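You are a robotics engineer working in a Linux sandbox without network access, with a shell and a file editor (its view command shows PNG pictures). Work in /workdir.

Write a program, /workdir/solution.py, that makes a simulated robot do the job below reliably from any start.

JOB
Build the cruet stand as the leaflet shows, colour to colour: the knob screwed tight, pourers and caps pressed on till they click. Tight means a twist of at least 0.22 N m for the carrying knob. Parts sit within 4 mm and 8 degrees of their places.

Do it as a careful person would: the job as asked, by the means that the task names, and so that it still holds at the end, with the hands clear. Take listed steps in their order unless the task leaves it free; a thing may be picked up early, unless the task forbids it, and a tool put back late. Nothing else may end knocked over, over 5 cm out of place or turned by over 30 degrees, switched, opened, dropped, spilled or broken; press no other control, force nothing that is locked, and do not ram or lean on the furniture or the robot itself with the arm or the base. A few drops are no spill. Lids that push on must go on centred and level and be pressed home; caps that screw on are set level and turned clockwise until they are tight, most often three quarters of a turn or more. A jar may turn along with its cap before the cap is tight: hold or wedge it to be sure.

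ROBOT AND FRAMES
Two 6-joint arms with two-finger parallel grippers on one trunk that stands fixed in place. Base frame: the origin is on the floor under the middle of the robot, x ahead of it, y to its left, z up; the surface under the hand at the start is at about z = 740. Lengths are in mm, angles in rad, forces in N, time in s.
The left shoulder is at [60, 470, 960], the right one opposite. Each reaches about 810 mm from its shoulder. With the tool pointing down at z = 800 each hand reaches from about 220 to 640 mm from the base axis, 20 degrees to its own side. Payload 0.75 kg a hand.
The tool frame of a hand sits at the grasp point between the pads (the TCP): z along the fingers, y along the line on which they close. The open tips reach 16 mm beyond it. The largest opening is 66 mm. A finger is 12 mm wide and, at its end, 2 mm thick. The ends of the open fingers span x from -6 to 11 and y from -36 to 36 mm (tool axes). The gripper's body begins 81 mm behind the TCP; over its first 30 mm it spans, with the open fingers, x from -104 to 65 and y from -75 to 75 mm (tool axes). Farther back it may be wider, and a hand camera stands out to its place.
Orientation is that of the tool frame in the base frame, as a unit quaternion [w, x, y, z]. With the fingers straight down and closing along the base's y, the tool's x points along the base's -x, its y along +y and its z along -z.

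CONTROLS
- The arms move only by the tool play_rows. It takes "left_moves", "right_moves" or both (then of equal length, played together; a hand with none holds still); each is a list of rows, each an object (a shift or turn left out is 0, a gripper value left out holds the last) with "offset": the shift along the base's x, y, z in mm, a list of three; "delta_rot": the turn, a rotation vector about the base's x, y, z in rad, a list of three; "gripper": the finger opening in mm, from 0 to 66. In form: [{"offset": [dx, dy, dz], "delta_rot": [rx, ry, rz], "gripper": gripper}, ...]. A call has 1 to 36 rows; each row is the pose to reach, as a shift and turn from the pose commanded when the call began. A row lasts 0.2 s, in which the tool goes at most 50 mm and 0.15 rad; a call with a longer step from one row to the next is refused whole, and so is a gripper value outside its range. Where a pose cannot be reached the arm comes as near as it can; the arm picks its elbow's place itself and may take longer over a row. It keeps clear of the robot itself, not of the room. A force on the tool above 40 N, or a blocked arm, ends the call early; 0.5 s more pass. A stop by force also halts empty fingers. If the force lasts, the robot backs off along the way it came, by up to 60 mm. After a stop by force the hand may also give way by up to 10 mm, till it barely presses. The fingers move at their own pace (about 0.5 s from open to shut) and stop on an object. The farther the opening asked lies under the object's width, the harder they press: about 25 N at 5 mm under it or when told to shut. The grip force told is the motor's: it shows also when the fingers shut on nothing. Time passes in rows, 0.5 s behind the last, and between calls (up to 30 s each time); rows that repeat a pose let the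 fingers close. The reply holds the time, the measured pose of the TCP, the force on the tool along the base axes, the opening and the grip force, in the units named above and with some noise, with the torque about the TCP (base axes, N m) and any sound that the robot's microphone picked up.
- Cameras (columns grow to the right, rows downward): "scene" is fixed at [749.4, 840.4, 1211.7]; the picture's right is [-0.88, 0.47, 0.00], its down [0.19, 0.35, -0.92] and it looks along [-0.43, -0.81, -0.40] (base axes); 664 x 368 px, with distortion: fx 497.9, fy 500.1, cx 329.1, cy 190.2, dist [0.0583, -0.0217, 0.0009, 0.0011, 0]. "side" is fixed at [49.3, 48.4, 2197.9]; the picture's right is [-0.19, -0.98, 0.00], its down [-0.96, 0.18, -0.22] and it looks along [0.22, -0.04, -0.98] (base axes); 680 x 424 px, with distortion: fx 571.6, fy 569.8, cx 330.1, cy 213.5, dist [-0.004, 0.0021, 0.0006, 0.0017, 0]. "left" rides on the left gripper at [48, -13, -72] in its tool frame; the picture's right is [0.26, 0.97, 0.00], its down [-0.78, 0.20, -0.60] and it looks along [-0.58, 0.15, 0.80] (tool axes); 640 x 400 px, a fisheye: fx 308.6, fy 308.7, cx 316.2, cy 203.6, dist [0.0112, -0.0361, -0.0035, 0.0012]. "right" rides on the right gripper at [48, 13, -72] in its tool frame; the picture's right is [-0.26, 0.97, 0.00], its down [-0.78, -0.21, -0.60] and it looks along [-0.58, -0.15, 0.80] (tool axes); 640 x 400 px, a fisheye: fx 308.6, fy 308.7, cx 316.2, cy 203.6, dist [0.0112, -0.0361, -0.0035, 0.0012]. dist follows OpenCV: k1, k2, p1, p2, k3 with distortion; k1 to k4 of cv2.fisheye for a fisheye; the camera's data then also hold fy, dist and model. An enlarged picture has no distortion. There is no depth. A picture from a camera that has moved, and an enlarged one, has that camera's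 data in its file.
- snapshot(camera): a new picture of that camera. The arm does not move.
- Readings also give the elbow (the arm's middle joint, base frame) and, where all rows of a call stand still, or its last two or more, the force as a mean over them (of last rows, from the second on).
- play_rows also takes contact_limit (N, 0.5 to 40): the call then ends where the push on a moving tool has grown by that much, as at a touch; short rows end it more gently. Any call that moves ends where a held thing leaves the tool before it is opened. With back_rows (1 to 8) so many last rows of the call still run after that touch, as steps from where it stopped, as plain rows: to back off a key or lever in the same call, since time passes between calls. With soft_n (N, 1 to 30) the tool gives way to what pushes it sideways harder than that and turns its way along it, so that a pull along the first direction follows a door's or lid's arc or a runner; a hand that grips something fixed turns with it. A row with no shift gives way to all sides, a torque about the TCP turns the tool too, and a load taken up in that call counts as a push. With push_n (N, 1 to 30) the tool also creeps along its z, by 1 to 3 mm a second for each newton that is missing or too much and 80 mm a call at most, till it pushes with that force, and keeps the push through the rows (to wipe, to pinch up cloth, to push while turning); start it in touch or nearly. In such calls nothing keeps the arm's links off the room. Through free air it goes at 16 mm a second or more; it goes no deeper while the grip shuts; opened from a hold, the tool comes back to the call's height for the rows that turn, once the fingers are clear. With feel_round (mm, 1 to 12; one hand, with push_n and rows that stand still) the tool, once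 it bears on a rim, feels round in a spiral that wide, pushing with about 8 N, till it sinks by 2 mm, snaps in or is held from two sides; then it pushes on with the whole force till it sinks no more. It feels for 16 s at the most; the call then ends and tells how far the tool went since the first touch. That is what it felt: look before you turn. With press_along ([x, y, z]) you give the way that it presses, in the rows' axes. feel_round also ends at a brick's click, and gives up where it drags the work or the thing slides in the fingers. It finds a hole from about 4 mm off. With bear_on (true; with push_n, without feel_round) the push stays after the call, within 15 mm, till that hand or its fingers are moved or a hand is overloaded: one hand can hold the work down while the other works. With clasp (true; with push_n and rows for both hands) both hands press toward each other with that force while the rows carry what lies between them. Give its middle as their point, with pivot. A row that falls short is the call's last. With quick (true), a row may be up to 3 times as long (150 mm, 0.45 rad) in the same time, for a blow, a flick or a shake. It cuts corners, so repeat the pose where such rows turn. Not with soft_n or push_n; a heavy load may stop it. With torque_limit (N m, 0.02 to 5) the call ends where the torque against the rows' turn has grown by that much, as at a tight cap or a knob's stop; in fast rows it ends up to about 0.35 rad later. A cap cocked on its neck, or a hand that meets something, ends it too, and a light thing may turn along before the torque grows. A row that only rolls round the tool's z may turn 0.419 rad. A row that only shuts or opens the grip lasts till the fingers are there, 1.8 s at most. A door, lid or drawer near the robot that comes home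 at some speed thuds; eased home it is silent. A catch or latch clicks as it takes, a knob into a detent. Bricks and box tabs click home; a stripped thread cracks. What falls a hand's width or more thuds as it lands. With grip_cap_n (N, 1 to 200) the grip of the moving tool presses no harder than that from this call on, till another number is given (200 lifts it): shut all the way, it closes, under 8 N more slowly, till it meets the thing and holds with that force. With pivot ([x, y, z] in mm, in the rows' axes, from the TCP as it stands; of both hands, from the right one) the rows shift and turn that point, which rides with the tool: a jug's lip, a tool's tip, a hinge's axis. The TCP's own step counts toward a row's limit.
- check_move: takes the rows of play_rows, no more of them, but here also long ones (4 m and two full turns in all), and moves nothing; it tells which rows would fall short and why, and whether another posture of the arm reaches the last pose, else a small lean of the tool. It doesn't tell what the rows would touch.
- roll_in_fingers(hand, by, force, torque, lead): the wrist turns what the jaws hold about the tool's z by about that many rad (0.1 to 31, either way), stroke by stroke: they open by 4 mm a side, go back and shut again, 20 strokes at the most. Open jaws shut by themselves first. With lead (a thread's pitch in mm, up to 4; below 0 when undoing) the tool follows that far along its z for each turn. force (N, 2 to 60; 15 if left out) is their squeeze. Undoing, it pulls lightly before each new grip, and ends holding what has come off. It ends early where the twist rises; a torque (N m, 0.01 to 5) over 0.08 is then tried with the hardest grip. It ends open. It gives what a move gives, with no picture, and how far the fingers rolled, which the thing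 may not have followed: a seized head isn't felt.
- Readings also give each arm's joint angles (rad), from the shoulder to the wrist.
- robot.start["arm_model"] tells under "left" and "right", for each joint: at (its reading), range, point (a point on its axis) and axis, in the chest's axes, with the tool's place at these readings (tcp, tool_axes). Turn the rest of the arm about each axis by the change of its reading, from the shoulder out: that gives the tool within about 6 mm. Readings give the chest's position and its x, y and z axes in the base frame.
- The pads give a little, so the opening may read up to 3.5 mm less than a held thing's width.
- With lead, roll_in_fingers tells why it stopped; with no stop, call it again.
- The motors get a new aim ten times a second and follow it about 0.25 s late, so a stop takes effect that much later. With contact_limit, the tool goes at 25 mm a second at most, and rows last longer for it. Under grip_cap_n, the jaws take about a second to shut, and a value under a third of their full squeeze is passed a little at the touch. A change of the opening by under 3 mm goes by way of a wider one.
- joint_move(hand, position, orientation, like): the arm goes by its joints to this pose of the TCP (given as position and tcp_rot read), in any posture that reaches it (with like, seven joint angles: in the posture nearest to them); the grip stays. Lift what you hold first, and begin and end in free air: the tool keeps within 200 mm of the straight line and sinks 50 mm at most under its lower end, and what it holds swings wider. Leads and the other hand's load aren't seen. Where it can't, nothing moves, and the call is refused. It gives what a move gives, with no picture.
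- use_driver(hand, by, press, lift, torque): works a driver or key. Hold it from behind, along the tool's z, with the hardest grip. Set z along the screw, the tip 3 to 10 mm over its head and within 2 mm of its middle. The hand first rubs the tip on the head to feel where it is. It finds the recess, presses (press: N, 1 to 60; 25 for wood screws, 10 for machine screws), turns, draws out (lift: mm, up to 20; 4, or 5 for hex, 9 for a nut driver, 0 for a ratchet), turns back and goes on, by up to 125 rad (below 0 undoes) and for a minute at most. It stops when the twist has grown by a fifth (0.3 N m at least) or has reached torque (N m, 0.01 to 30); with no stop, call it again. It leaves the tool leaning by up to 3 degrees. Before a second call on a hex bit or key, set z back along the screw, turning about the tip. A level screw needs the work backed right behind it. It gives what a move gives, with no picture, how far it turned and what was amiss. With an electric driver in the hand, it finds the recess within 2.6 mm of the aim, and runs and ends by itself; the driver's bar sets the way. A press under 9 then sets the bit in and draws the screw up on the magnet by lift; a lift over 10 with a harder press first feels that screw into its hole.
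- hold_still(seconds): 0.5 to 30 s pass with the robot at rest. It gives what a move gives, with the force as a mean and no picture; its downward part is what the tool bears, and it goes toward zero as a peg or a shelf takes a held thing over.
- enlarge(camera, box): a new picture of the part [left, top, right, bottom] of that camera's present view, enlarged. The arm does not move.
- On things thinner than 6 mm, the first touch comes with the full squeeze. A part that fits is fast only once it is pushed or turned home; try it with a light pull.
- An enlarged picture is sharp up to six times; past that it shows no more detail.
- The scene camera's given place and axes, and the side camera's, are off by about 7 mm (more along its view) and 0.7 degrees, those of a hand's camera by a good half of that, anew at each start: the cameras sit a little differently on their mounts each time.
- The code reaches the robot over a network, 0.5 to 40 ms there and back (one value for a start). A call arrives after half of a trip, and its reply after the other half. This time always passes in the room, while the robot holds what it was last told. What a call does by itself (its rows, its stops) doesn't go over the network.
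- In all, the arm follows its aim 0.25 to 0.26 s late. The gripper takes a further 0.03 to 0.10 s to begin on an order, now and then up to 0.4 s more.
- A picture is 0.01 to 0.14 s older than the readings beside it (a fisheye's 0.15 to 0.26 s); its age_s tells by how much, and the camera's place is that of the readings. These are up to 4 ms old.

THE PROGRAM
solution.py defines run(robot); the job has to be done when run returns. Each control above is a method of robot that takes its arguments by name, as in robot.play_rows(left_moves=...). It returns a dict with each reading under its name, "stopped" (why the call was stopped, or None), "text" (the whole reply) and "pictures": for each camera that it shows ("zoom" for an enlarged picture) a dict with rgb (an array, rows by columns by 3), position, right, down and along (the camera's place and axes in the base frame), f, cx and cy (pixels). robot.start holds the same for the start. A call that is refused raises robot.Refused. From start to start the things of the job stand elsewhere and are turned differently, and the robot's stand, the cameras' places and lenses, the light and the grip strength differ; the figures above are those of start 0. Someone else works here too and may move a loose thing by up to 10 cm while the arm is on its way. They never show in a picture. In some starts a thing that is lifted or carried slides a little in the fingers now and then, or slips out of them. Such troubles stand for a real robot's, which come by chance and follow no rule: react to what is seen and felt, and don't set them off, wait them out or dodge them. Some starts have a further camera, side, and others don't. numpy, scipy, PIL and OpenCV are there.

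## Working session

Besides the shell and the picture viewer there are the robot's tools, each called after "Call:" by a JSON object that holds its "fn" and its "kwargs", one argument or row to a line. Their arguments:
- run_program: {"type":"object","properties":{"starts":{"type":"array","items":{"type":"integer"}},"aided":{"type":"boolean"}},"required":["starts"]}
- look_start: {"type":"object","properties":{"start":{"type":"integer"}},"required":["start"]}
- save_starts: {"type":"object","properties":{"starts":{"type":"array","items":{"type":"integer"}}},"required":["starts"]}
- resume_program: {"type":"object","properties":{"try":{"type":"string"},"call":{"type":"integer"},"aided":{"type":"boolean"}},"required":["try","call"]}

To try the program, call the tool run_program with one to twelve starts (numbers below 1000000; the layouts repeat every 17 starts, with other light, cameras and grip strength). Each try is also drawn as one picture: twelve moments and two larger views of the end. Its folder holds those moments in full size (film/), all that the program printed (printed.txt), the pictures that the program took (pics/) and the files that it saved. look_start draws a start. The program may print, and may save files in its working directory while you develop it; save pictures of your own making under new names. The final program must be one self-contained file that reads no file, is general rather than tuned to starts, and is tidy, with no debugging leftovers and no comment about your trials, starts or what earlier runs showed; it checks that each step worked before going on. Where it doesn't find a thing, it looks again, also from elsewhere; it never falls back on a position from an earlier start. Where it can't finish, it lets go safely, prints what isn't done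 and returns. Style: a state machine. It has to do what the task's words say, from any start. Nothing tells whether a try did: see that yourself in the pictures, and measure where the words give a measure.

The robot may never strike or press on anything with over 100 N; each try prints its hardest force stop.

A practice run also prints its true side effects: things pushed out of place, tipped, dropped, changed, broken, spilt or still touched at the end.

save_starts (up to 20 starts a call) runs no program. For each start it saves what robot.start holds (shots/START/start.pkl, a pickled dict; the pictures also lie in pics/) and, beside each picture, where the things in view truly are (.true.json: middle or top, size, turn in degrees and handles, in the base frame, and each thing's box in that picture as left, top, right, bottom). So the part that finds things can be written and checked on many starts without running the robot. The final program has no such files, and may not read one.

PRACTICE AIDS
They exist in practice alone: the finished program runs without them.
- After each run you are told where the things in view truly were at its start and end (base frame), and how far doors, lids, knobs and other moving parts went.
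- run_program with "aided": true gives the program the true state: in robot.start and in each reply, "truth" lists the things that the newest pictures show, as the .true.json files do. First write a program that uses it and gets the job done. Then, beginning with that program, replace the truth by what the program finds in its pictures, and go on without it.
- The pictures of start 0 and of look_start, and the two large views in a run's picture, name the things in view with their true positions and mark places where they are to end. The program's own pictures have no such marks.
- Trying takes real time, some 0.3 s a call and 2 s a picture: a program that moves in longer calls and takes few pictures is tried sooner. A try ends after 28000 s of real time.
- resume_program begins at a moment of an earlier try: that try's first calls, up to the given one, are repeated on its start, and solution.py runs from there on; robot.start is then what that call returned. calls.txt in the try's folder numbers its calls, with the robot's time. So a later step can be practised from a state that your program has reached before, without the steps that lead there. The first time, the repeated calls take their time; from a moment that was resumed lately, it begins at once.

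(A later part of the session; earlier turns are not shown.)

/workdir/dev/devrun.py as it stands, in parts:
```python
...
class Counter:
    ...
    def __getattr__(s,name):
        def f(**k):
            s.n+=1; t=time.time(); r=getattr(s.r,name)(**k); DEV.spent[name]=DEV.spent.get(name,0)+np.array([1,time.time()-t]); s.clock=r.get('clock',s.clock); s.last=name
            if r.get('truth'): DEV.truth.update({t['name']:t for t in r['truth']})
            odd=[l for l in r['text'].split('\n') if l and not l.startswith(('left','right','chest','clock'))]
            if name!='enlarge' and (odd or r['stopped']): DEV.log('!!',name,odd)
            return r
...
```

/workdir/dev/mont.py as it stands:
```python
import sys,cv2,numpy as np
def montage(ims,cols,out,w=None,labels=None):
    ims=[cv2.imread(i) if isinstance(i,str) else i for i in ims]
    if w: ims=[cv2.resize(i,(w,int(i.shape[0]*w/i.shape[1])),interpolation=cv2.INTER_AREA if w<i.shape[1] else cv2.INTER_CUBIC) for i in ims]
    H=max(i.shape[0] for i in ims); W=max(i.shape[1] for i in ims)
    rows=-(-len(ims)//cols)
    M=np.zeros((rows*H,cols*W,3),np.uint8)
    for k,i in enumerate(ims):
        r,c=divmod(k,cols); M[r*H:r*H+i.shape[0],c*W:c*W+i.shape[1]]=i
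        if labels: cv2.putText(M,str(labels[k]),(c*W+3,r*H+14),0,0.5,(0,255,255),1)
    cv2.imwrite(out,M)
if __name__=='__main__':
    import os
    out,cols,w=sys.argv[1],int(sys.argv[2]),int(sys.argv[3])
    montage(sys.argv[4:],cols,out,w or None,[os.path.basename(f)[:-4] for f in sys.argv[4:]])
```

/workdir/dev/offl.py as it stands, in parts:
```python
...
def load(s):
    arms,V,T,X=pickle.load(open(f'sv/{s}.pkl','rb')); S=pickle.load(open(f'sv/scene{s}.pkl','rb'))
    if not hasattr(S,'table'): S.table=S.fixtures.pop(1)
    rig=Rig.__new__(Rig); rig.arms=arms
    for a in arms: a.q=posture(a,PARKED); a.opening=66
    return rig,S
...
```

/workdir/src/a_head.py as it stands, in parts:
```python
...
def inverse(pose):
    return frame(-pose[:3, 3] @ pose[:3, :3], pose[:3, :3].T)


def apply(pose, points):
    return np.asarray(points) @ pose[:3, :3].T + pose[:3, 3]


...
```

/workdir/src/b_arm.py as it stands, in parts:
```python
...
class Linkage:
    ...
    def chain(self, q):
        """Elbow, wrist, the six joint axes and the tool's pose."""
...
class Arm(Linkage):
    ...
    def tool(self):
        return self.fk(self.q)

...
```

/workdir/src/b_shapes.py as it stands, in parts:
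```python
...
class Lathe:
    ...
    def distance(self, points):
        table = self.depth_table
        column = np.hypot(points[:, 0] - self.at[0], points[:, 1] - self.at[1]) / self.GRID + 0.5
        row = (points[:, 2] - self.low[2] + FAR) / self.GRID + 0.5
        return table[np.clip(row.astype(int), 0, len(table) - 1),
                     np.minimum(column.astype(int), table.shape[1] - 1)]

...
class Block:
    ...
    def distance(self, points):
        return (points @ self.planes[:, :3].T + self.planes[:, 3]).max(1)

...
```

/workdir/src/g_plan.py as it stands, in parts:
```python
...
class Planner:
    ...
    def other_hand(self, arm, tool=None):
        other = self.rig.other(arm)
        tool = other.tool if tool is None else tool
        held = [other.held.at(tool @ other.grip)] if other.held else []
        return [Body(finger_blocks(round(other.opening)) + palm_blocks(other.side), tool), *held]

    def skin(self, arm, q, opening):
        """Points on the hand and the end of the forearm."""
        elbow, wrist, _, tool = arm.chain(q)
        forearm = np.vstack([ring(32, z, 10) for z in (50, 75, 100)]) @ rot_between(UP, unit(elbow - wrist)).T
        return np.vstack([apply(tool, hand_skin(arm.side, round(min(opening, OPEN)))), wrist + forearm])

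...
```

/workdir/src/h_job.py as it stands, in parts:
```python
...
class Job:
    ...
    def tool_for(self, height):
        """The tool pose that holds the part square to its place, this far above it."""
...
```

```bash
cd /workdir; sed -i "s/not l.startswith(('left','right','chest','clock'))/not l.startswith(('left','right','chest','clock','stops so far'))/" dev/devrun.py; for s in 241 242 243 244; do echo "# $s"; grep -E " T0| T | back | stroke|== (START|SCREW|TIGHT)" runs/020_start$s/log.txt | awk '/stroke/{n++; if(n%7!=1) next} {print}' | cut -c1-250 | sed 's/the \(left\|right\) arm was stopped in//; s/(.* hand): the torque.*measured one//'; done; grep "'name'" runs/020_start241/log.txt | cut -c1-400
```

```text
# 241
 465  550.0 == START_THREAD knob real 892
 475  566.7 back l-28.1 l42 h-50 w34
 479  571.8 == SCREW knob real 939
 483  582.9 stroke 136 [ 0.1  0.4 -6.8] 0.14
 511  668.4 stroke 136 [0.1 0.2 0.5] 0.13
 539  756.7 stroke 136 [ 0.1 -0.1  0.5] 0.15
 545  770.0 == TIGHTEN knob real 1310
 547  771.0 T0 ('hand 54.1', [0.2, 0.3, 0.4], [-0.08, 0.13, -0.12]) [([459.0, -5.0, 925.0], -69.0), ([459.0, -5.0, 823.0], -87.0)]
 552  775.2 T before 0.15 ('hand 54.5', [-2.2, 5.0, 1.8], [-0.16, 0.03, -0.16]) [([459.0, -5.0, 925.0], -69.0), ([459.0, -5.0, 823.0], -87.0)]
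 557  778.7 T stop 0.15  row 3  ('hand 54.1', [1.0, -0.7, -1.0], [0.0, 0.16, -0.08]) [([459.0, -5.0, 925.0], -70.0), ([459.0, -5.0,
 562  782.9 T before 0.25 ('hand 54.8', [-8.8, 14.0, -0.3], [-0.19, -0.11, 0.08]) [([459.0, -5.0, 925.0], -70.0), ([459.0, -5.0, 823.0], -87.0)]
 567  786.4 T stop 0.25  row 3  ('hand 53.3', [0.3, -0.2, -0.4], [-0.07, 0.1, -0.07]) [([459.0, -5.0, 925.0], -71.0), ([459.0, -5.0
 572  790.7 T before 0.35 ('hand 54.6', [-7.9, 10.0, -0.3], [0.0, -0.26, 0.14]) [([459.0, -5.0, 925.0], -71.0), ([459.0, -5.0, 823.0], -87.0)]
 577  795.7 T stop 0.35  row 6  ('hand 50.0', [0.9, -0.3, 0.1], [-0.14, 0.08, -0.08]) [([459.0, -5.0, 925.0], -73.0), ([459.0, -5.0
# 242
 567  729.6 back r1.2 l20 h49 w24
 603  774.3 == START_THREAD knob real 1253
 614  791.0 back r-31.3 l48 h47 w34
 618  795.2 == SCREW knob real 1292
 622  806.9 stroke 136 [ 0.3 -1.3 -6.6] 0.19
 650  895.7 stroke 136 [ 0.2 -1.   0.4] 0.22
 678  984.2 stroke 136 [ 0.3 -1.3  0.1] 0.29
 684  999.0 == TIGHTEN knob real 1668
 686 1000.1 T0 ('hand 123.2', [-3.7, -2.3, -0.6], [-0.1, -0.08, -0.23]) [([478.0, -24.0, 925.0], -64.0), ([478.0, -24.0, 823.0], -92.0)]
 691 1005.2 T before 0.3 ('hand 151.6', [-11.5, -7.2, 0.0], [0.2, -0.18, -0.24]) [([478.0, -24.0, 925.0], -64.0), ([478.0, -24.0, 823.0], -92.0)]
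 696 1008.8 T stop 0.3  row 3  ('hand 150.1', [2.4, 2.7, -1.1], [0.0, 0.31, 0.1]) [([478.0, -24.0, 925.0], -64.0), ([478.0, -24.0
 701 1013.1 T before 0.3 ('hand 151.6', [0.4, 2.2, 4.9], [-0.26, 0.03, -0.12]) [([478.0, -24.0, 925.0], -64.0), ([478.0, -24.0, 823.0], -91.0)]
 704 1023.1 T no stop 0.3 ('hand 123.7', [-4.7, -9.3, -0.9], [0.21, -0.03, 0.56]) [([478.0, -24.0, 925.0], -66.0), ([478.0, -24.0, 823.0], -92.0)]
# 243
 305  385.2 back r1.3 l48 h86 w20
 485  643.0 == START_THREAD knob real 984
 496  661.0 back r-25.3 l48 h46 w34
 500  666.5 == SCREW knob real 1026
 504  677.4 stroke 124 [-1.8  0.2 -6.6] 0.17
 532  759.9 stroke 124 [-1.  0.  0.] 0.09
 560  841.0 stroke 124 [-1.7  0.3 -0. ] 0.06
 574  874.5 == TIGHTEN knob real 1396
 576  875.5 T0 ('hand 157.9', [-0.7, 1.5, -1.1], [-0.09, -0.04, -0.15]) [([497.0, 0.0, 925.0], -168.0), ([497.0, 0.0, 823.0], -93.0)]
 581  880.2 T before 0.3 ('hand 150.3', [11.1, 9.9, 0.4], [-0.21, 0.08, 0.0]) [([497.0, 0.0, 925.0], -168.0), ([497.0, 0.0, 823.0], -93.0)]
 584  891.9 T no stop 0.3 ('hand 122.5', [-6.1, -11.0, 0.5], [0.28, 0.13, 0.46]) [([497.0, 0.0, 925.0], -171.0), ([497.0, 0.0, 823.0], -93.0)]
 589  897.0 T before 0.5 ('hand 150.7', [-10.8, -8.0, -0.2], [0.09, -0.16, -0.14]) [([497.0, 0.0, 925.0], -172.0), ([497.0, 0.0, 823.0], -93.0)]
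 592  907.8 T no stop 0.5 ('hand 122.7', [-6.3, -10.5, -0.4], [0.17, -0.02, 0.64]) [([497.0, 0.0, 925.0], -175.0), ([497.0, 0.0, 823.0], -93.0)]
 597  912.9 T before 0.8 ('hand 150.7', [-2.3, -4.4, 1.6], [-0.16, 0.41, 0.33]) [([497.0, 0.0, 925.0], -175.0), ([497.0, 0.0, 823.0], -93.0)]
 600  921.0 T no stop 0.8 ('hand 122.3', [-7.6, -12.2, 0.1], [0.07, -0.09, 0.32]) [([498.0, -1.0, 925.0], -177.0), ([498.0, -1.0, 823.0], -93.0)]
 605  925.9 T before 1.5 ('hand 150.5', [-10.1, -7.8, -0.3], [0.15, -0.17, -0.03]) [([498.0, -1.0, 925.0], -177.0), ([498.0, -1.0, 823.0], -93.0)]
 608  933.1 T no stop 1.5 ('hand 122.3', [-8.0, -12.9, 0.1], [0.19, 0.14, 0.56]) [([498.0, -1.0, 925.0], -178.0), ([498.0, -1.0, 823.0], -93.0)]
 836 1215.6 back l1.0 l36 h-44 w14
# 244
 459  580.6 == START_THREAD knob real 919
 470  595.0 back l-29.3 l48 h-46 w34
 474  600.2 == SCREW knob real 959
 478  612.3 stroke 112 [-0.2  0.5 -7. ] -0.01
 506  693.3 stroke 112 [-0.4  0.6 -1.1] 0.11
 534  773.9 stroke 112 [-0.3  0.5  0.5] 0.16
 556  831.5 == TIGHTEN knob real 1402
 558  832.5 T0 ('hand 23.0', [-3.8, 1.8, -0.7], [-0.17, -0.16, 0.16]) [([486.0, 30.0, 925.0], 55.0), ([486.0, 30.0, 823.0], -90.0)]
 547  771.0 {'name': 'carrying knob', 'centre': [459.0, -5.0, 925.0], 'size': [34.0, 34.0, 68.0], 'yaw': -69.0, 'tilt': 0, 'foot_top_z': [891.0, 959.0]}
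```

```bash
cd /workdir; for d in runs/01[3-9]* runs/020*; do grep -h " closed " $d/log.txt 2>/dev/null | head -1 | awk '{printf "%s ",$5}'; done; echo; awk '$1>=872 && $1<=1010' runs/020_start241/log.txt | grep -v "stops so far: 1, the hardest at 40 N'\]" | cut -c1-200; echo; awk '$1>=575 && $1<=592 || $1>=660 && $1<=677' runs/020_start244/log.txt | cut -c1-200
```

```text
33.3 33.3 28.9 28.2 25.1 29.3 20.3 32.6 33.0 32.8 28.0 33.0 25.2 
 873 1135.6 check | yellow cap m0.87/0.84/0.87 d[-0.7 -0.8  0.6] t0.5 | yellow pourer m0.88/0.78/0.92 d[-0.7 -0.9  0.3] t0.1 | link [-0.2  1.5 -0. ]
 873 1135.6 checked [-0.   0.  -0.3] 0.46
 873 1135.6 == CHOOSE yellow cap real 1813
 873 1135.6 == LOOK red cap real 1813
 877 1142.7 look | red cap m0.82 d[-0.1 -2.  -1.4] t0.1 | link [0. 0. 0.]
 877 1142.7 == REACH red cap real 1818
 877 1142.7 pick r3.4 l42 h109 w14 True
 881 1155.0 reach | red cap m0.44/0.83/0.03 d[0.2 0.1 0.1] t0.3 | link [-0.4 -0.1 -0.4]
 881 1155.0 SETBACK the red cap is not to be seen
 881 1155.0 == RECOVER red cap real 1829
 881 1155.0 == SEARCH red cap real 1829
 968 1253.1 calib (np.float64(0.21781866669469857), 663) sta0.13 cru0.53 cru0.53 cru0.60 cru0.67 col0.61 kno0.78 pou0.87 pou0.88 pou0.81 pou0.72 gua0.76 col0.80 was0.66 cap0.80 cap0.87 cap0.82 cap0.71
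 968 1253.1 == CHOOSE red cap real 1922
 968 1253.1 == LOOK red cap real 1922
 971 1261.0 look | red cap m0.73 d[ 0.9 -0.4 -1.4] t0.2 | link [0. 0. 0.]
 971 1261.0 == REACH red cap real 1928
 971 1261.0 pick r3.1 l10 h36 w14 True
 975 1271.7 reach | red cap m0.73/0.75/0.69 d[ 0.4  0.3 -0.8] t1.0 | link [ 0.2 -0.5  0.1]
 975 1271.7 == GRASP red cap real 1938
 976 1273.2 grasp miss [-0.8 -0.2 -9.3]
 977 1274.1 grasp miss [-0.9 -1.1 -5.7]
 978 1275.0 grasp miss [ 0.4 -2.2 -2.9]
 979 1275.9 grasp miss [-1.6 -0.5 -0.4]
 980 1277.1 closed 12.6 33.1 14
 981 1278.6 == CARRY red cap real 1943
 981 1278.6 place r1.1 l10 h46 w14
 981 1278.6 watch l-0.8 l43 h-60 w0
 984 1282.6 stand | stand m0.68 d[ 0.3  0.1 -0.1] t0.1 
 985 1284.8 !! play_rows ['stops so far: 1, the hardest at 40 N', 'stopped in row 8 (right hand): the force on the tool passed its limit at 40 N (the readings are from after the stop) (hand on the oth
 987 1286.3 SETBACK the right arm was stopped in row 8 (right hand): the force on the tool passed its limit at 40 N (the readings are from after the stop) (hand on the other arm); the commanded pose i
 987 1286.3 == RECOVER red cap real 1953
 988 1287.8 == CARRY red cap real 1954
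 988 1287.8 place r1.1 l10 h46 w14
 988 1287.8 watch l-0.2 l43 h-100 w0
 991 1293.0 stand | stand m0.70 d[-0.1 -0.   0.1] t0.1 
 992 1295.8 == ALIGN red cap real 1964
 995 1296.8 measure | red cap m0.77/0.68/0.86 d[-1.2 -0.8  1.9] t2.2 | red pourer m0.85/0.84/0.70 d[-0.1 -0.1  0. ] t0.1 | link [ 0.6 -0.  -0.6]
 995 1296.8 == CARRY red cap real 1967
 995 1296.8 place r1.2 l10 h44 w14
 995 1296.8 watch l-0.6 l54 h-20 w0
 998 1304.8 stand | stand m0.64 d[ 0.4 -0.2  0.1] t0.0 
 999 1306.2 == ALIGN red cap real 1977
1002 1307.2 measure | red cap m0.70/0.58/0.87 d[-0.4 -0.4  0.7] t2.3 | red pourer m0.83/0.79/0.87 d[-1.5  0.1  0.3] t0.1 | link [ 1.3 -0.  -0.5]
1002 1307.2 == CARRY red cap real 1980
1002 1307.2 place r1.2 l9 h44 w14
1002 1307.2 watch l-0.8 l54 h-20 w0
1003 1307.2 stand | stand m0.66 d[ 0.2  0.2 -0. ] t0.0 
1004 1309.0 == ALIGN red cap real 1982
1007 1310.1 measure | red cap m0.74/0.67/0.83 d[ 0.1 -0.2 -0.2] t1.9 | red pourer m0.85/0.82/0.85 d[-1.2 -0.2  0.3] t0.2 | link [ 0.9  0.1 -0.1]
1007 1310.1 == CARRY red cap real 1985
1007 1310.1 place r1.2 l10 h44 w14
1007 1310.1 watch l-0.8 l54 h-20 w0
1008 1310.1 stand | stand m0.65 d[-0.   0.1 -0. ] t0.0 
1009 1311.9 == ALIGN red cap real 1988

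 575  860.1 grasp miss [-1.1  1.1 -6. ]
 576  861.0 grasp miss [-0.  -0.1 -2.2]
 577  861.9 grasp miss [-0.4  0.2  0.6]
 578  863.1 closed 26.0 25.6 27
 579  864.6 == CARRY green pourer real 1438
 579  864.6 place l1.3 l48 h-92 w27
 579  864.6 watch r-0.8 l26 h60 w0
 582  869.0 stand | stand m0.73 d[ 0.1  1.  -0.8] t0.1 
 582  869.0 SETBACK no free way for the left arm
 582  869.0 == RECOVER green pourer real 1445
 583  871.0 == CARRY green pourer real 1447
 583  871.0 place l1.3 l48 h-93 w27
 583  871.0 watch r-0.7 l43 h80 w0
 586  873.8 stand | stand m0.71 d[ 0.1 -0.1 -0.1] t0.0 
 587  880.7 == ALIGN green pourer real 1459
 590  881.8 measure | green pourer m0.81/0.85/0.63 d[ 0.1 -0.1  0.5] t0.6 | green cruet m0.71/0.71/0.61 d[-0.4  0.6 -1.1] t0.0 | link [-0.  -1.1  0.6]
 592  884.3 lower 25 aimed 28.21 [  0.4   0.4 -26.9] [1.6, -1.4, 3.1]
 661  970.6 reach | yellow pourer m0.81/0.83/0.77 d[-0.  -0.3 -0. ] t68.1 | link [0.1 0.4 0.1]
 661  970.6 == GRASP yellow pourer real 1571
 662  972.0 grasp miss [-0.4 -1.1 -9.5]
 663  973.0 grasp miss [-1.8 -1.  -6. ]
 664  973.9 grasp miss [-0.2 -0.7 -3.2]
 665  974.8 grasp miss [0.8 0.1 1. ]
 666  976.0 closed 27.0 25.4 27
 667  977.5 == CARRY yellow pourer real 1576
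 667  977.5 place r1.4 l100 h29 w27
 667  977.5 watch l-0.8 l54 h-80 w0
 670  982.6 stand | stand m0.75 d[ 0.5 -0.6  1. ] t0.1 
 672  992.4 == ALIGN yellow pourer real 1589
 675  993.4 measure | yellow pourer m0.71/0.72/0.63 d[4.3 2.  1.9] t21.3 | yellow cruet m0.58/0.36/0.65 d[-0.6  1.3 -0.3] t0.0 | link [ 0.6 -0.7  0. ]
 675  993.4 == CARRY yellow pourer real 1592
 675  993.4 place NONE
 675  993.4 SETBACK the yellow pourer cannot be put on as it is held
 675  993.4 == RECOVER yellow pourer real 1592
 676  995.4 == SET_DOWN yellow pourer real 1594
 676  995.4 SETBACK there is no room to put the yellow pourer down
 676  995.4 == RECOVER yellow pourer real 1594
 677  997.1 == CARRY yellow pourer real 1595
 677  997.1 place NONE
 677  997.1 SETBACK the yellow pourer cannot be put on as it is held
 677  997.1 == RECOVER yellow pourer real 1595
```

```bash
cd /workdir; awk '$1>=535 && $1<=572' runs/020_start242/log.txt | cut -c1-180; echo;  awk '$1>=294 && $1<=310 || $1>=822 && $1<=852' runs/020_start243/log.txt | cut -c1-180
```

```text
 537  685.3 stand | stand m0.66 d[ 0.1  0.1 -0. ] t0.2 
 539  694.4 == ALIGN washer real 1121
 542  695.4 measure | washer m0.81/0.82/0.76 d[ 0.5 -0.5 -0. ] t4.0 | stand m0.74/0.73/0.66 d[ 0.   0.3 -0. ] t0.0 | link [ 0.4  0.  -0.2]
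 544  698.0 lower 26.0 aimed 30.03 [  0.8   0.1 -25.6] [4.4, -5.9, 4.1]
 547  699.0 measure | washer m0.63/0.64/0.60 d[-0.6 -0.5 -1.5] t12.0 | stand m0.73/0.72/0.63 d[-0.3 -0.1  0.1] t0.0 | link [ 0.3 -0.2  0.3]
 547  699.0 == INSERT washer real 1134
 548  700.5 lower 10.0 aimed 20.18 [  0.5  -1.9 -20.4] [-5.5, 7.9, 0.5]
 549  701.4 lower 10.0 aimed 16.68 [  0.1   0.7 -16.4] [0.8, -0.8, 2.1]
 550  702.6 lower 10.0 aimed 13.18 [ -0.7  -0.7 -14.5] [-1.0, 3.1, 1.0]
 551  703.5 lower 10.0 aimed 9.68 [ -1.    0.8 -13.5] [0.6, -1.2, 6.7]
 552  704.4 lower 10.0 aimed 6.18 [ -1.2   0.9 -13.3] [4.6, -6.6, 10.0]
 553  705.4 lower 10.0 aimed 2.68 [ -1.2   1.  -13.3] [-2.7, 3.6, 7.5]
 554  706.3 lower 10.0 aimed -0.82 [ -1.4   0.9 -12.5] [6.7, -6.9, 12.3]
 557  707.3 measure | washer m0.50/0.59/0.34 d[-1.2 -0.3  2. ] t12.5 | stand m0.62/0.63/0.36 d[-1.8  0.6 -2.7] t0.3 | link [ 0.7 -0.3 -2.1]
 557  707.3 gate 17.0 1 [ -0.3   0.6 -10.8]
 558  708.7 lower 8.0 aimed 7.27 [-1.  -0.6 -8. ] [3.5, -3.3, 4.5]
 558  708.7 == RELEASE washer real 1157
 561  712.3 == CHECK washer real 1164
 564  713.3 check | washer m0.62/0.80/0.40 d[1.  0.1 4.5] t0.2 | stand m0.58/0.57/0.55 d[ 1.6 -0.2  0.6] t0.1 | link [ 0.7 -0.7  1.5]
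 564  713.3 checked [ 0.4 -0.2 -3.8] 0.2
 564  713.3 SETBACK the washer does not sit in its place
 564  713.3 == RECOVER washer real 1168
 564  713.3 == CHOOSE washer real 1168
 564  713.3 == COME_BACK washer real 1168
 564  713.3 watch l-0.9 l54 h-100 w0
 567  729.6 stand | stand m0.67 d[-0.9 -0.   2.7] t0.1 
 567  729.6 back r1.2 l20 h49 w24
 568  736.4 == CHECK washer real 1197
 571  737.4 check | washer m0.64/0.79/0.47 d[-0.2 -0.  -0.2] t0.1 | stand m0.75/0.74/0.57 d[-0.1 -0.2 -0. ] t0.1 | link [-0.1  0.4  0. ]
 571  737.4 checked [ 0.  -0.2  0.2] 0.1
 571  737.4 == CHOOSE washer real 1200
 571  737.4 == LOOK knob real 1200

 295  356.0 lower 24.0 aimed 27.48 [  0.5  -0.7 -25.6] [0.4, 0.7, 4.4]
 296  357.0 lower 24.0 aimed 24.84 [ -0.5   0.  -24.5] [-0.6, 0.6, 5.3]
 296  357.0 == RELEASE column real 570
 299  360.6 == CHECK column real 574
 302  361.6 check | column m0.37/0.48/0.23 d[-1.5  0.9 -1. ] t1.5 | stand m0.65/0.64/0.62 d[-0.2  1.  -1. ] t0.0 | link [ 1.2  0.2 -0.1]
 302  361.6 checked [ 2.7 -0.1 -0.1] 1.53
 302  361.6 SETBACK the column is not to be seen
 302  361.6 == RECOVER column real 578
 302  361.6 == CHOOSE column real 578
 302  361.6 == COME_BACK column real 578
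 302  361.6 watch l-0.9 l26 h-40 w0
 305  385.2 stand | stand m0.76 d[-0.8 -0.   0.6] t0.1 
 305  385.2 back r1.3 l48 h86 w20
 306  392.5 == CHECK column real 633
 309  393.5 check | column m0.37/0.15/0.53 d[-0.3 -0.4 -0.3] t0.1 | stand m0.60/0.58/0.60 d[-0.2 -0.1 -0.2] t0.1 | link [-0.4 -0.3 -0.6]
 309  393.5 checked [-0.   0.3  0.1] 0.06
 309  393.5 == CHOOSE column real 637
 309  393.5 == LOOK guard real 637
 822 1197.0 lower 5 aimed 5.67 [ -0.1  -0.4 -12.1] [2.8, 3.0, 3.8]
 823 1197.9 lower 5 aimed 2.17 [ -1.    0.  -10.8] [-0.6, -0.6, 3.9]
 824 1198.8 lower 5 aimed -1.33 [-0.1  1.1 -4.1] [3.5, 5.3, 3.9]
 827 1199.8 measure | green cap m0.67/0.51/0.84 d[-0.8 -0.5 -0.5] t3.9 | green pourer m0.83/0.59/0.88 d[-0.2 -0.9 -0.1] t0.1 | link [ 0.3  2.6 -0.9]
 827 1199.8 gate 12 1 [ 0.8  1.4 -3.1]
 827 1199.8 == PRESS green cap real 1849
 828 1201.5 press 5 [-0.6  1.8 -1.4] [9.7, 13.7, 4.6]
 829 1202.4 press 8 [ 0.2  2.3 -1. ] [5.7, 7.4, 6.6]
 830 1203.5 press 11 [0.2 1.9 0.5] [6.9, 7.8, 16.2]
 830 1203.5 == RELEASE green cap real 1858
 833 1207.4 == COME_BACK green cap real 1864
 833 1207.4 watch r-0.7 l26 h80 w0
 836 1215.6 stand | stand m0.74 d[-0.5  0.8 -0.1] t0.1 
 836 1215.6 back l1.0 l36 h-44 w14
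 837 1220.1 == CHECK green cap real 1876
 840 1221.1 check | green cap m0.74/0.82/0.60 d[ 0.5  0.7 -0.9] t0.1 | green pourer m0.75/0.74/0.71 d[ 0.8  1.  -1. ] t0.4 | link [ 0.4 -1.8  1.1]
 840 1221.1 checked [ 0.2  0.4 -0.2] 0.05
 840 1221.1 == PRESS green cap real 1879
 841 1222.8 grasp miss [ 0.3  0.6 -9.3]
 842 1223.8 grasp miss [-0.  -1.  -4.8]
 843 1224.7 grasp miss [ 0.4  0.8 -1.3]
 844 1225.6 grasp miss [-0.2 -1.2  1.7]
 845 1226.8 !! play_rows ['heard: snap']
 845 1226.8 closed 12.9 33.9 14
 845 1226.8 == RELEASE green cap real 1884
 848 1230.4 == CHECK green cap real 1889
 851 1231.4 check | green cap m0.74/0.81/0.62 d[0.1 0.7 0. ] t0.1 | green pourer m0.77/0.75/0.76 d[-0.1  0.8 -0.2] t0.7 | link [ 0.1 -1.4  1.4]
 851 1231.4 checked [-0.2  0.1 -0.3] 0.07
 851 1231.4 == CHOOSE green cap real 1892
 851 1231.4 == LOOK blue cap real 1892
```

```bash
cd /workdir; python dev/m.py 500 3 runs/020_start241/look/0881_reach.jpg runs/020_start241/look/0995_measure.jpg runs/020_start244/look/0661_reach.jpg runs/020_start244/look/0675_measure.jpg runs/020_start242/look/0547_measure.jpg runs/020_start242/look/0557_measure.jpg runs/020_start242/look/0564_check.jpg runs/020_start243/look/0302_check.jpg; cat dev/m.py; awk '$1>=1007' runs/020_start241/log.txt | grep -E "==|measure" | cut -c1-120 | tail -22
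```

```text
import sys,cv2,numpy as np
size=int(sys.argv[1]); cols=int(sys.argv[2]); T=[]
for f in sys.argv[3:]:
    im=cv2.imread(f)
    for t in np.hsplit(im,im.shape[1]//im.shape[0]):
        t=cv2.resize(t,(size,size),interpolation=cv2.INTER_AREA); cv2.putText(t,f.split('/')[-1][:-4],(4,14),0,.5,(255,255,255),1); T.append(t)
T+=[T[0]*0]*(-len(T)%cols)
cv2.imwrite('/workdir/dev/a.png',np.vstack([np.hstack(T[i:i+cols]) for i in range(0,len(T),cols)]))
1032 1323.1 == ALIGN red cap real 2014
1035 1324.2 measure | red cap m0.72/0.64/0.82 d[ 0.  -0.4 -0. ] t1.9 | red pourer m0.84/0.81/0.85 d[-1.3 -0.2  0.1] t0.1
1035 1324.2 == CARRY red cap real 2017
1037 1325.8 == ALIGN red cap real 2019
1040 1326.8 measure | red cap m0.73/0.63/0.87 d[-0.1 -0.3  0. ] t0.9 | red pourer m0.84/0.80/0.88 d[-1.5 -0.2  0.3] t0.1
1040 1326.8 == CARRY red cap real 2022
1042 1328.1 == ALIGN red cap real 2024
1045 1329.1 measure | red cap m0.69/0.59/0.83 d[ 0.  -0.4 -0.2] t0.6 | red pourer m0.84/0.79/0.88 d[-1.3 -0.1  0.1] t0.1
1045 1329.1 == CARRY red cap real 2027
1047 1330.6 == ALIGN red cap real 2029
1050 1331.6 measure | red cap m0.74/0.66/0.84 d[ 0.1 -0.4 -0.2] t1.7 | red pourer m0.85/0.82/0.86 d[-1.1 -0.2  0.5] t0.1
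1050 1331.6 == CARRY red cap real 2032
1052 1333.0 == ALIGN red cap real 2035
1055 1334.0 measure | red cap m0.69/0.60/0.81 d[ 0.2 -0.3  0.1] t0.7 | red pourer m0.83/0.79/0.87 d[-1.4 -0.1  0.1] t0.1
1061 1338.3 measure | red cap m0.74/0.63/0.87 d[ 0.3 -0.4 -0.1] t0.6 | red pourer m0.85/0.81/0.86 d[-0.3  0.  -0. ] t0.1
1061 1338.3 == INSERT red cap real 2044
1069 1344.3 measure | red cap m0.72/0.60/0.89 d[ 1.4 -0.5 -0.2] t0.4 | red pourer m0.83/0.79/0.85 d[ 0.7 -0.5 -0.1] t0.1
1069 1344.3 == PRESS red cap real 2055
1071 1346.6 == RELEASE red cap real 2063
1074 1350.1 == CHECK red cap real 2067
1077 1351.1 == CHOOSE red cap real 2070
1077 1351.1 == INSPECT red cap real 2070
```

View /workdir/dev/a.png

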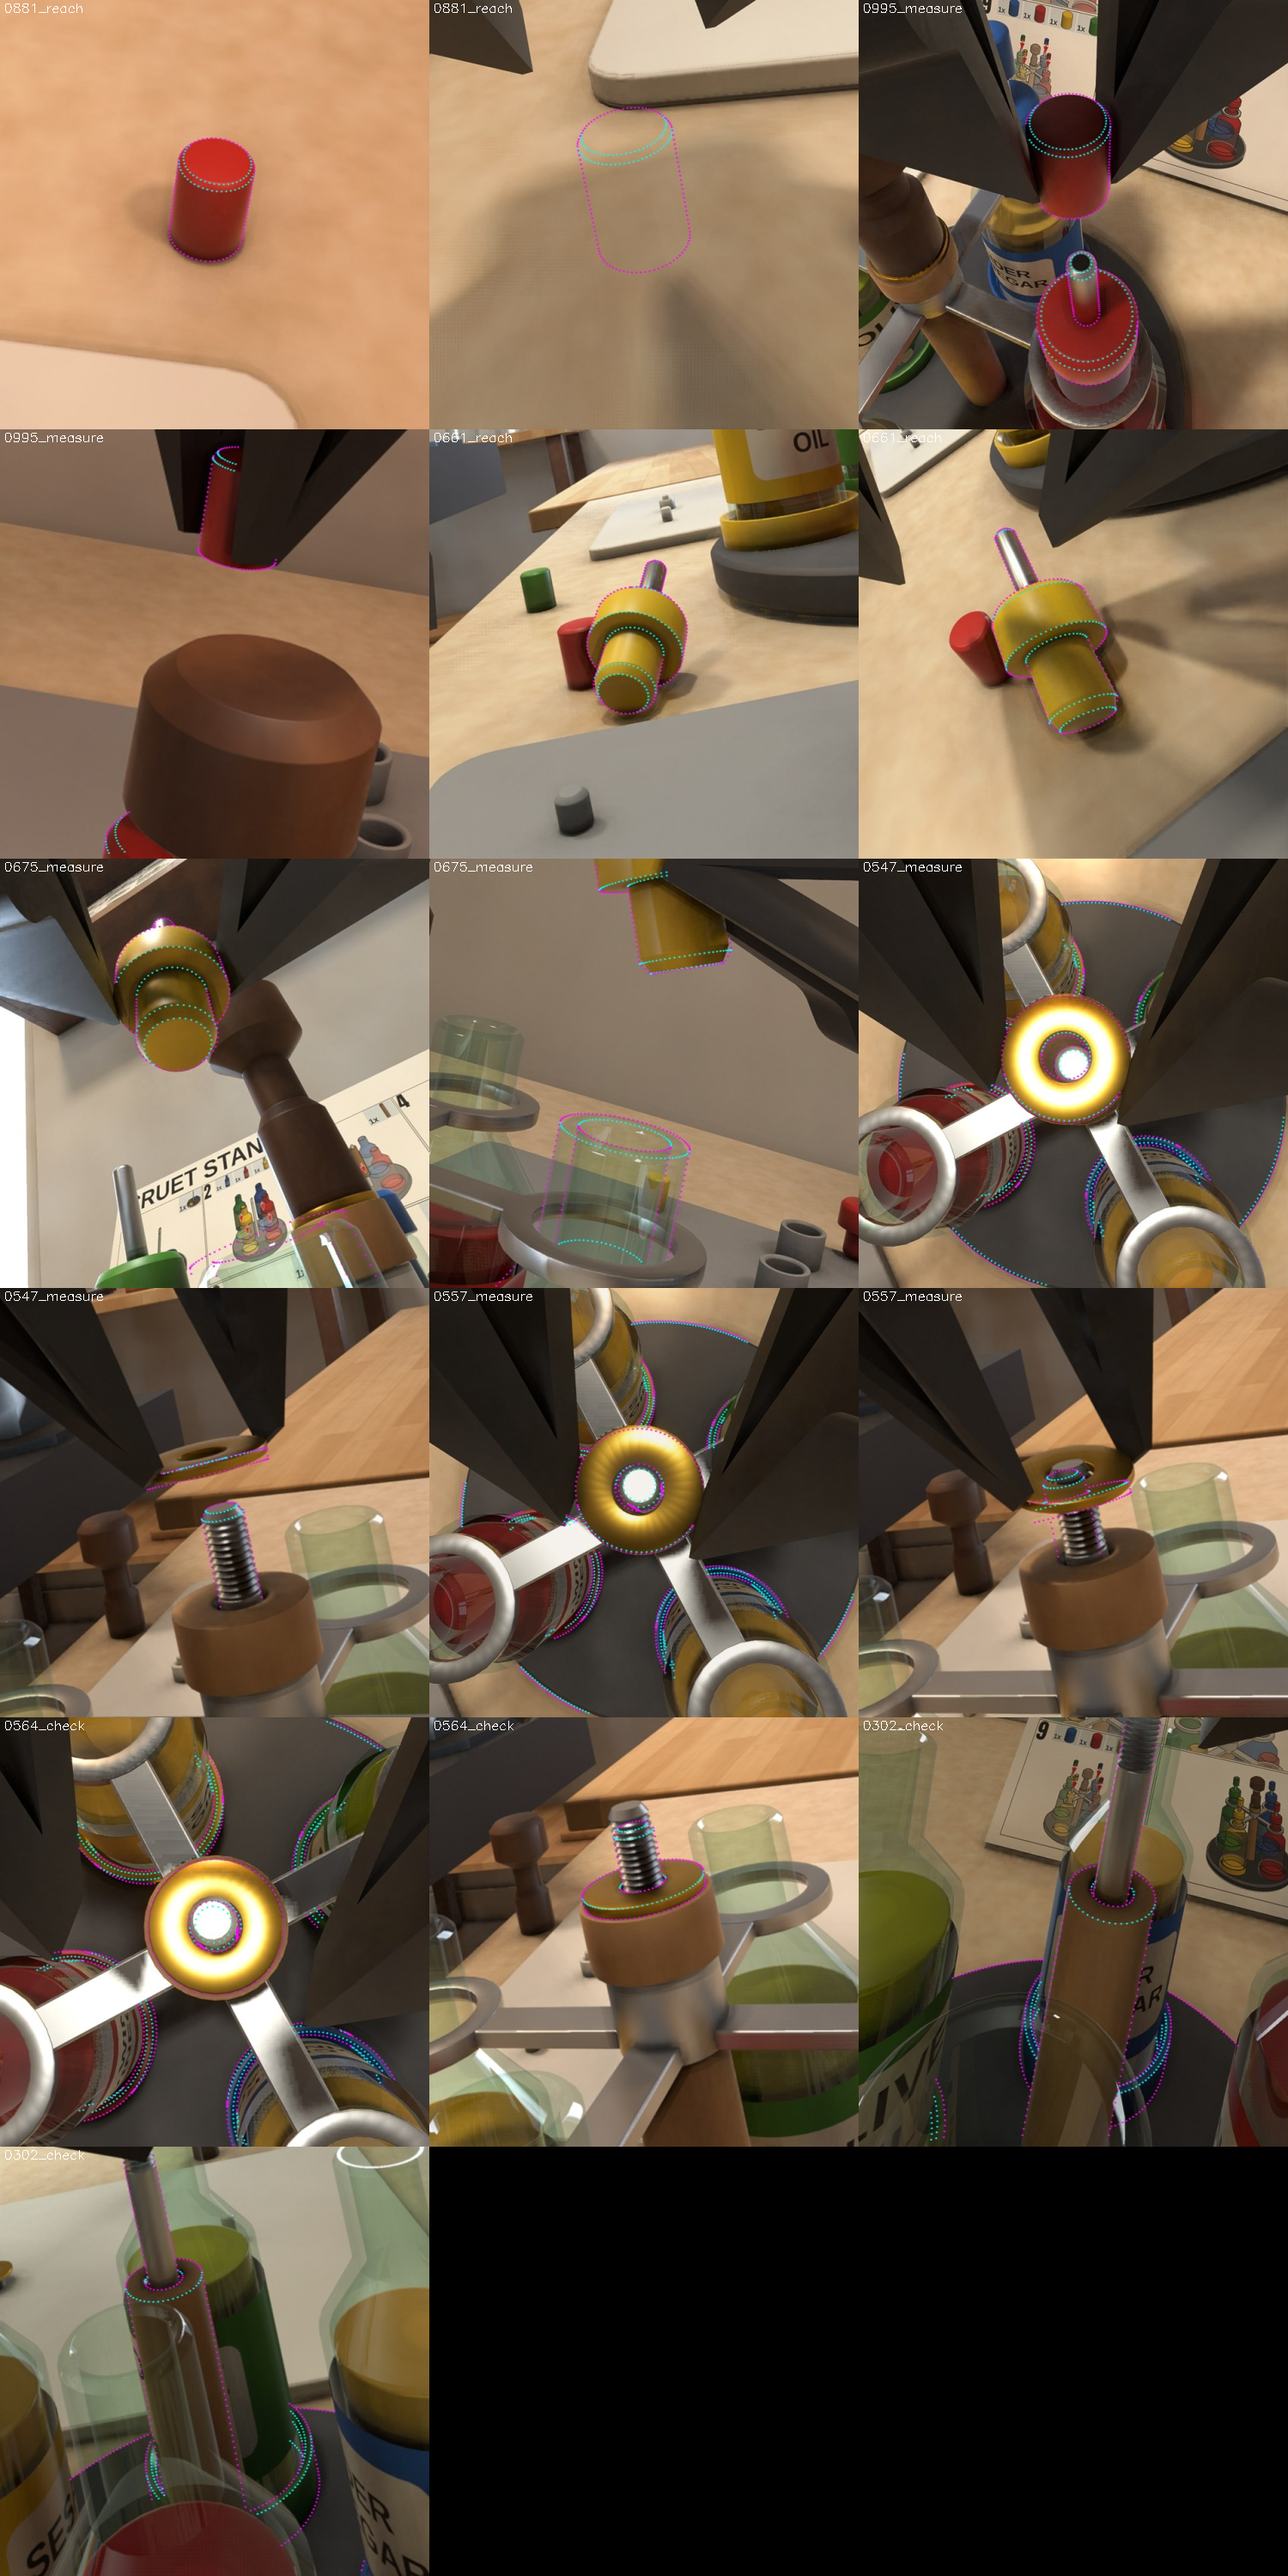

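```bash
cd /workdir/dev; export OMP_NUM_THREADS=1 OPENBLAS_NUM_THREADS=1; grep -h -A12 "== REACH washer" ../runs/020_*/log.txt ../runs/019_*/log.txt | grep -E "pick|closed|miss" | awk '/miss/{l=$0;next} /closed/{print l} {print}' | cut -c12-60 | paste - - - ; python - <<'E'
from lib import *
np.set_printoptions(precision=1,suppress=True,linewidth=200)
job=pickle.load(open('/workdir/runs/020_start241/ck/987.pkl','rb')); L,R=job.rig.arms; P=job.planner
for a in (L,R):
    e,w,_,t=a.chain(a.q); print(a.name,e,w,t[:3,3],a.q)
for a,b in((L,R),(R,L)):
    pts=P.skin(a,a.q,a.opening); body=P.other_hand(a)[0]; loc=apply(inverse(body.pose),pts)
    d=np.array([p.distance(loc) for p in body.pieces]); i,k=np.unravel_index(d.argmin(),d.shape)
    print(a.name,'gap',d.min(),'piece',i,'own',apply(inverse(a.tool),pts[k]),'in other',loc[k])
j0=pickle.load(open('/workdir/runs/020_start241/ck/981.pkl','rb')); print(j0.rig.arms[1].tool[:3,3])
print(job.tool_for(38)[:3,3])
E
grep "^ 985" ../runs/020_start241/log.txt; ls ../runs/020_start241/film ../runs/020_start241/pics | head -30 | tr '\n' ' '
```

```text
 pick l1.0 l-30 h132 w24 True	 grasp miss [ 0.6 -0.1  0.2]	 closed 23.1 33.6 24
 pick l1.1 l-30 h142 w24 True	 grasp miss [ 0.  -0.3 -0.1]	 closed 22.9 28.3 24
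 pick l1.1 l-30 h138 w24 True	 grasp miss [ 0.8 -0.6  0.3]	 closed 23.1 33.3 24
 pick l1.0 l-30 h152 w24 True	 grasp miss [ 0.3 -0.3  0.6]	 closed 22.9 25.0 24
 pick l1.2 l10 h-157 w24 True	 grasp miss [ 0.1 -0.9  0.6]	 closed 23.3 19.6 24
 pick l1.0 l-30 h149 w24 True	 grasp miss [ 1.  -0.9  1.3]	 closed 22.7 33.4 24
 pick l1.2 l-30 h143 w24 True	 grasp miss [ 1.1 -2.2  0.5]	 closed 22.7 32.7 24
left [ 128.9  395.1 1246.3] [ 324.3  176.3 1183.6] [ 404.7   47.  1054.2] [-0.8  0.1  1.6 -0.3  0.5  0.3]
right [ 155.1 -266.7 1165.6] [ 277.5    1.8 1111.7] [287.6  -3.9 912.2] [ 1.2  0.6  1.1 -0.1  1.4  0.6]
left gap -4.278465050593439 piece 4 own [ 11.9 -40.9   2.8] in other [ -88.   -23.7 -127.8]
right gap -1.8763515875225352 piece 0 own [ -87.6  -22.3 -135. ] in other [  7.7 -41.5  -3.2]
[289.3  10.9 782.2]
[466.8 -59.6 969.4]
 985 1284.8 !! play_rows ['stops so far: 1, the hardest at 40 N', 'stopped in row 8 (right hand): the force on the tool passed its limit at 40 N (the readings are from after the stop) (hand on the other arm); the commanded pose is now the measured one']
../runs/020_start241/film: 00_0s.png 01_33s.png 02_106s.png 03_149s.png 04_209s.png 05_335s.png 06_461s.png 07_707s.png 08_830s.png 09_976s.png 10_1201s.png 11_1356s.png  ../runs/020_start241/pics: 000_left.json 000_left.png 000_right.json 000_right.png 000_scene.json 000_scene.png 000_side.json 000_side.png 006_zoom.json 006_zoom.png 009_zoom.json 009_zoom.png 012_zoom.json 012_zoom.png 016_zoom.json 
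```

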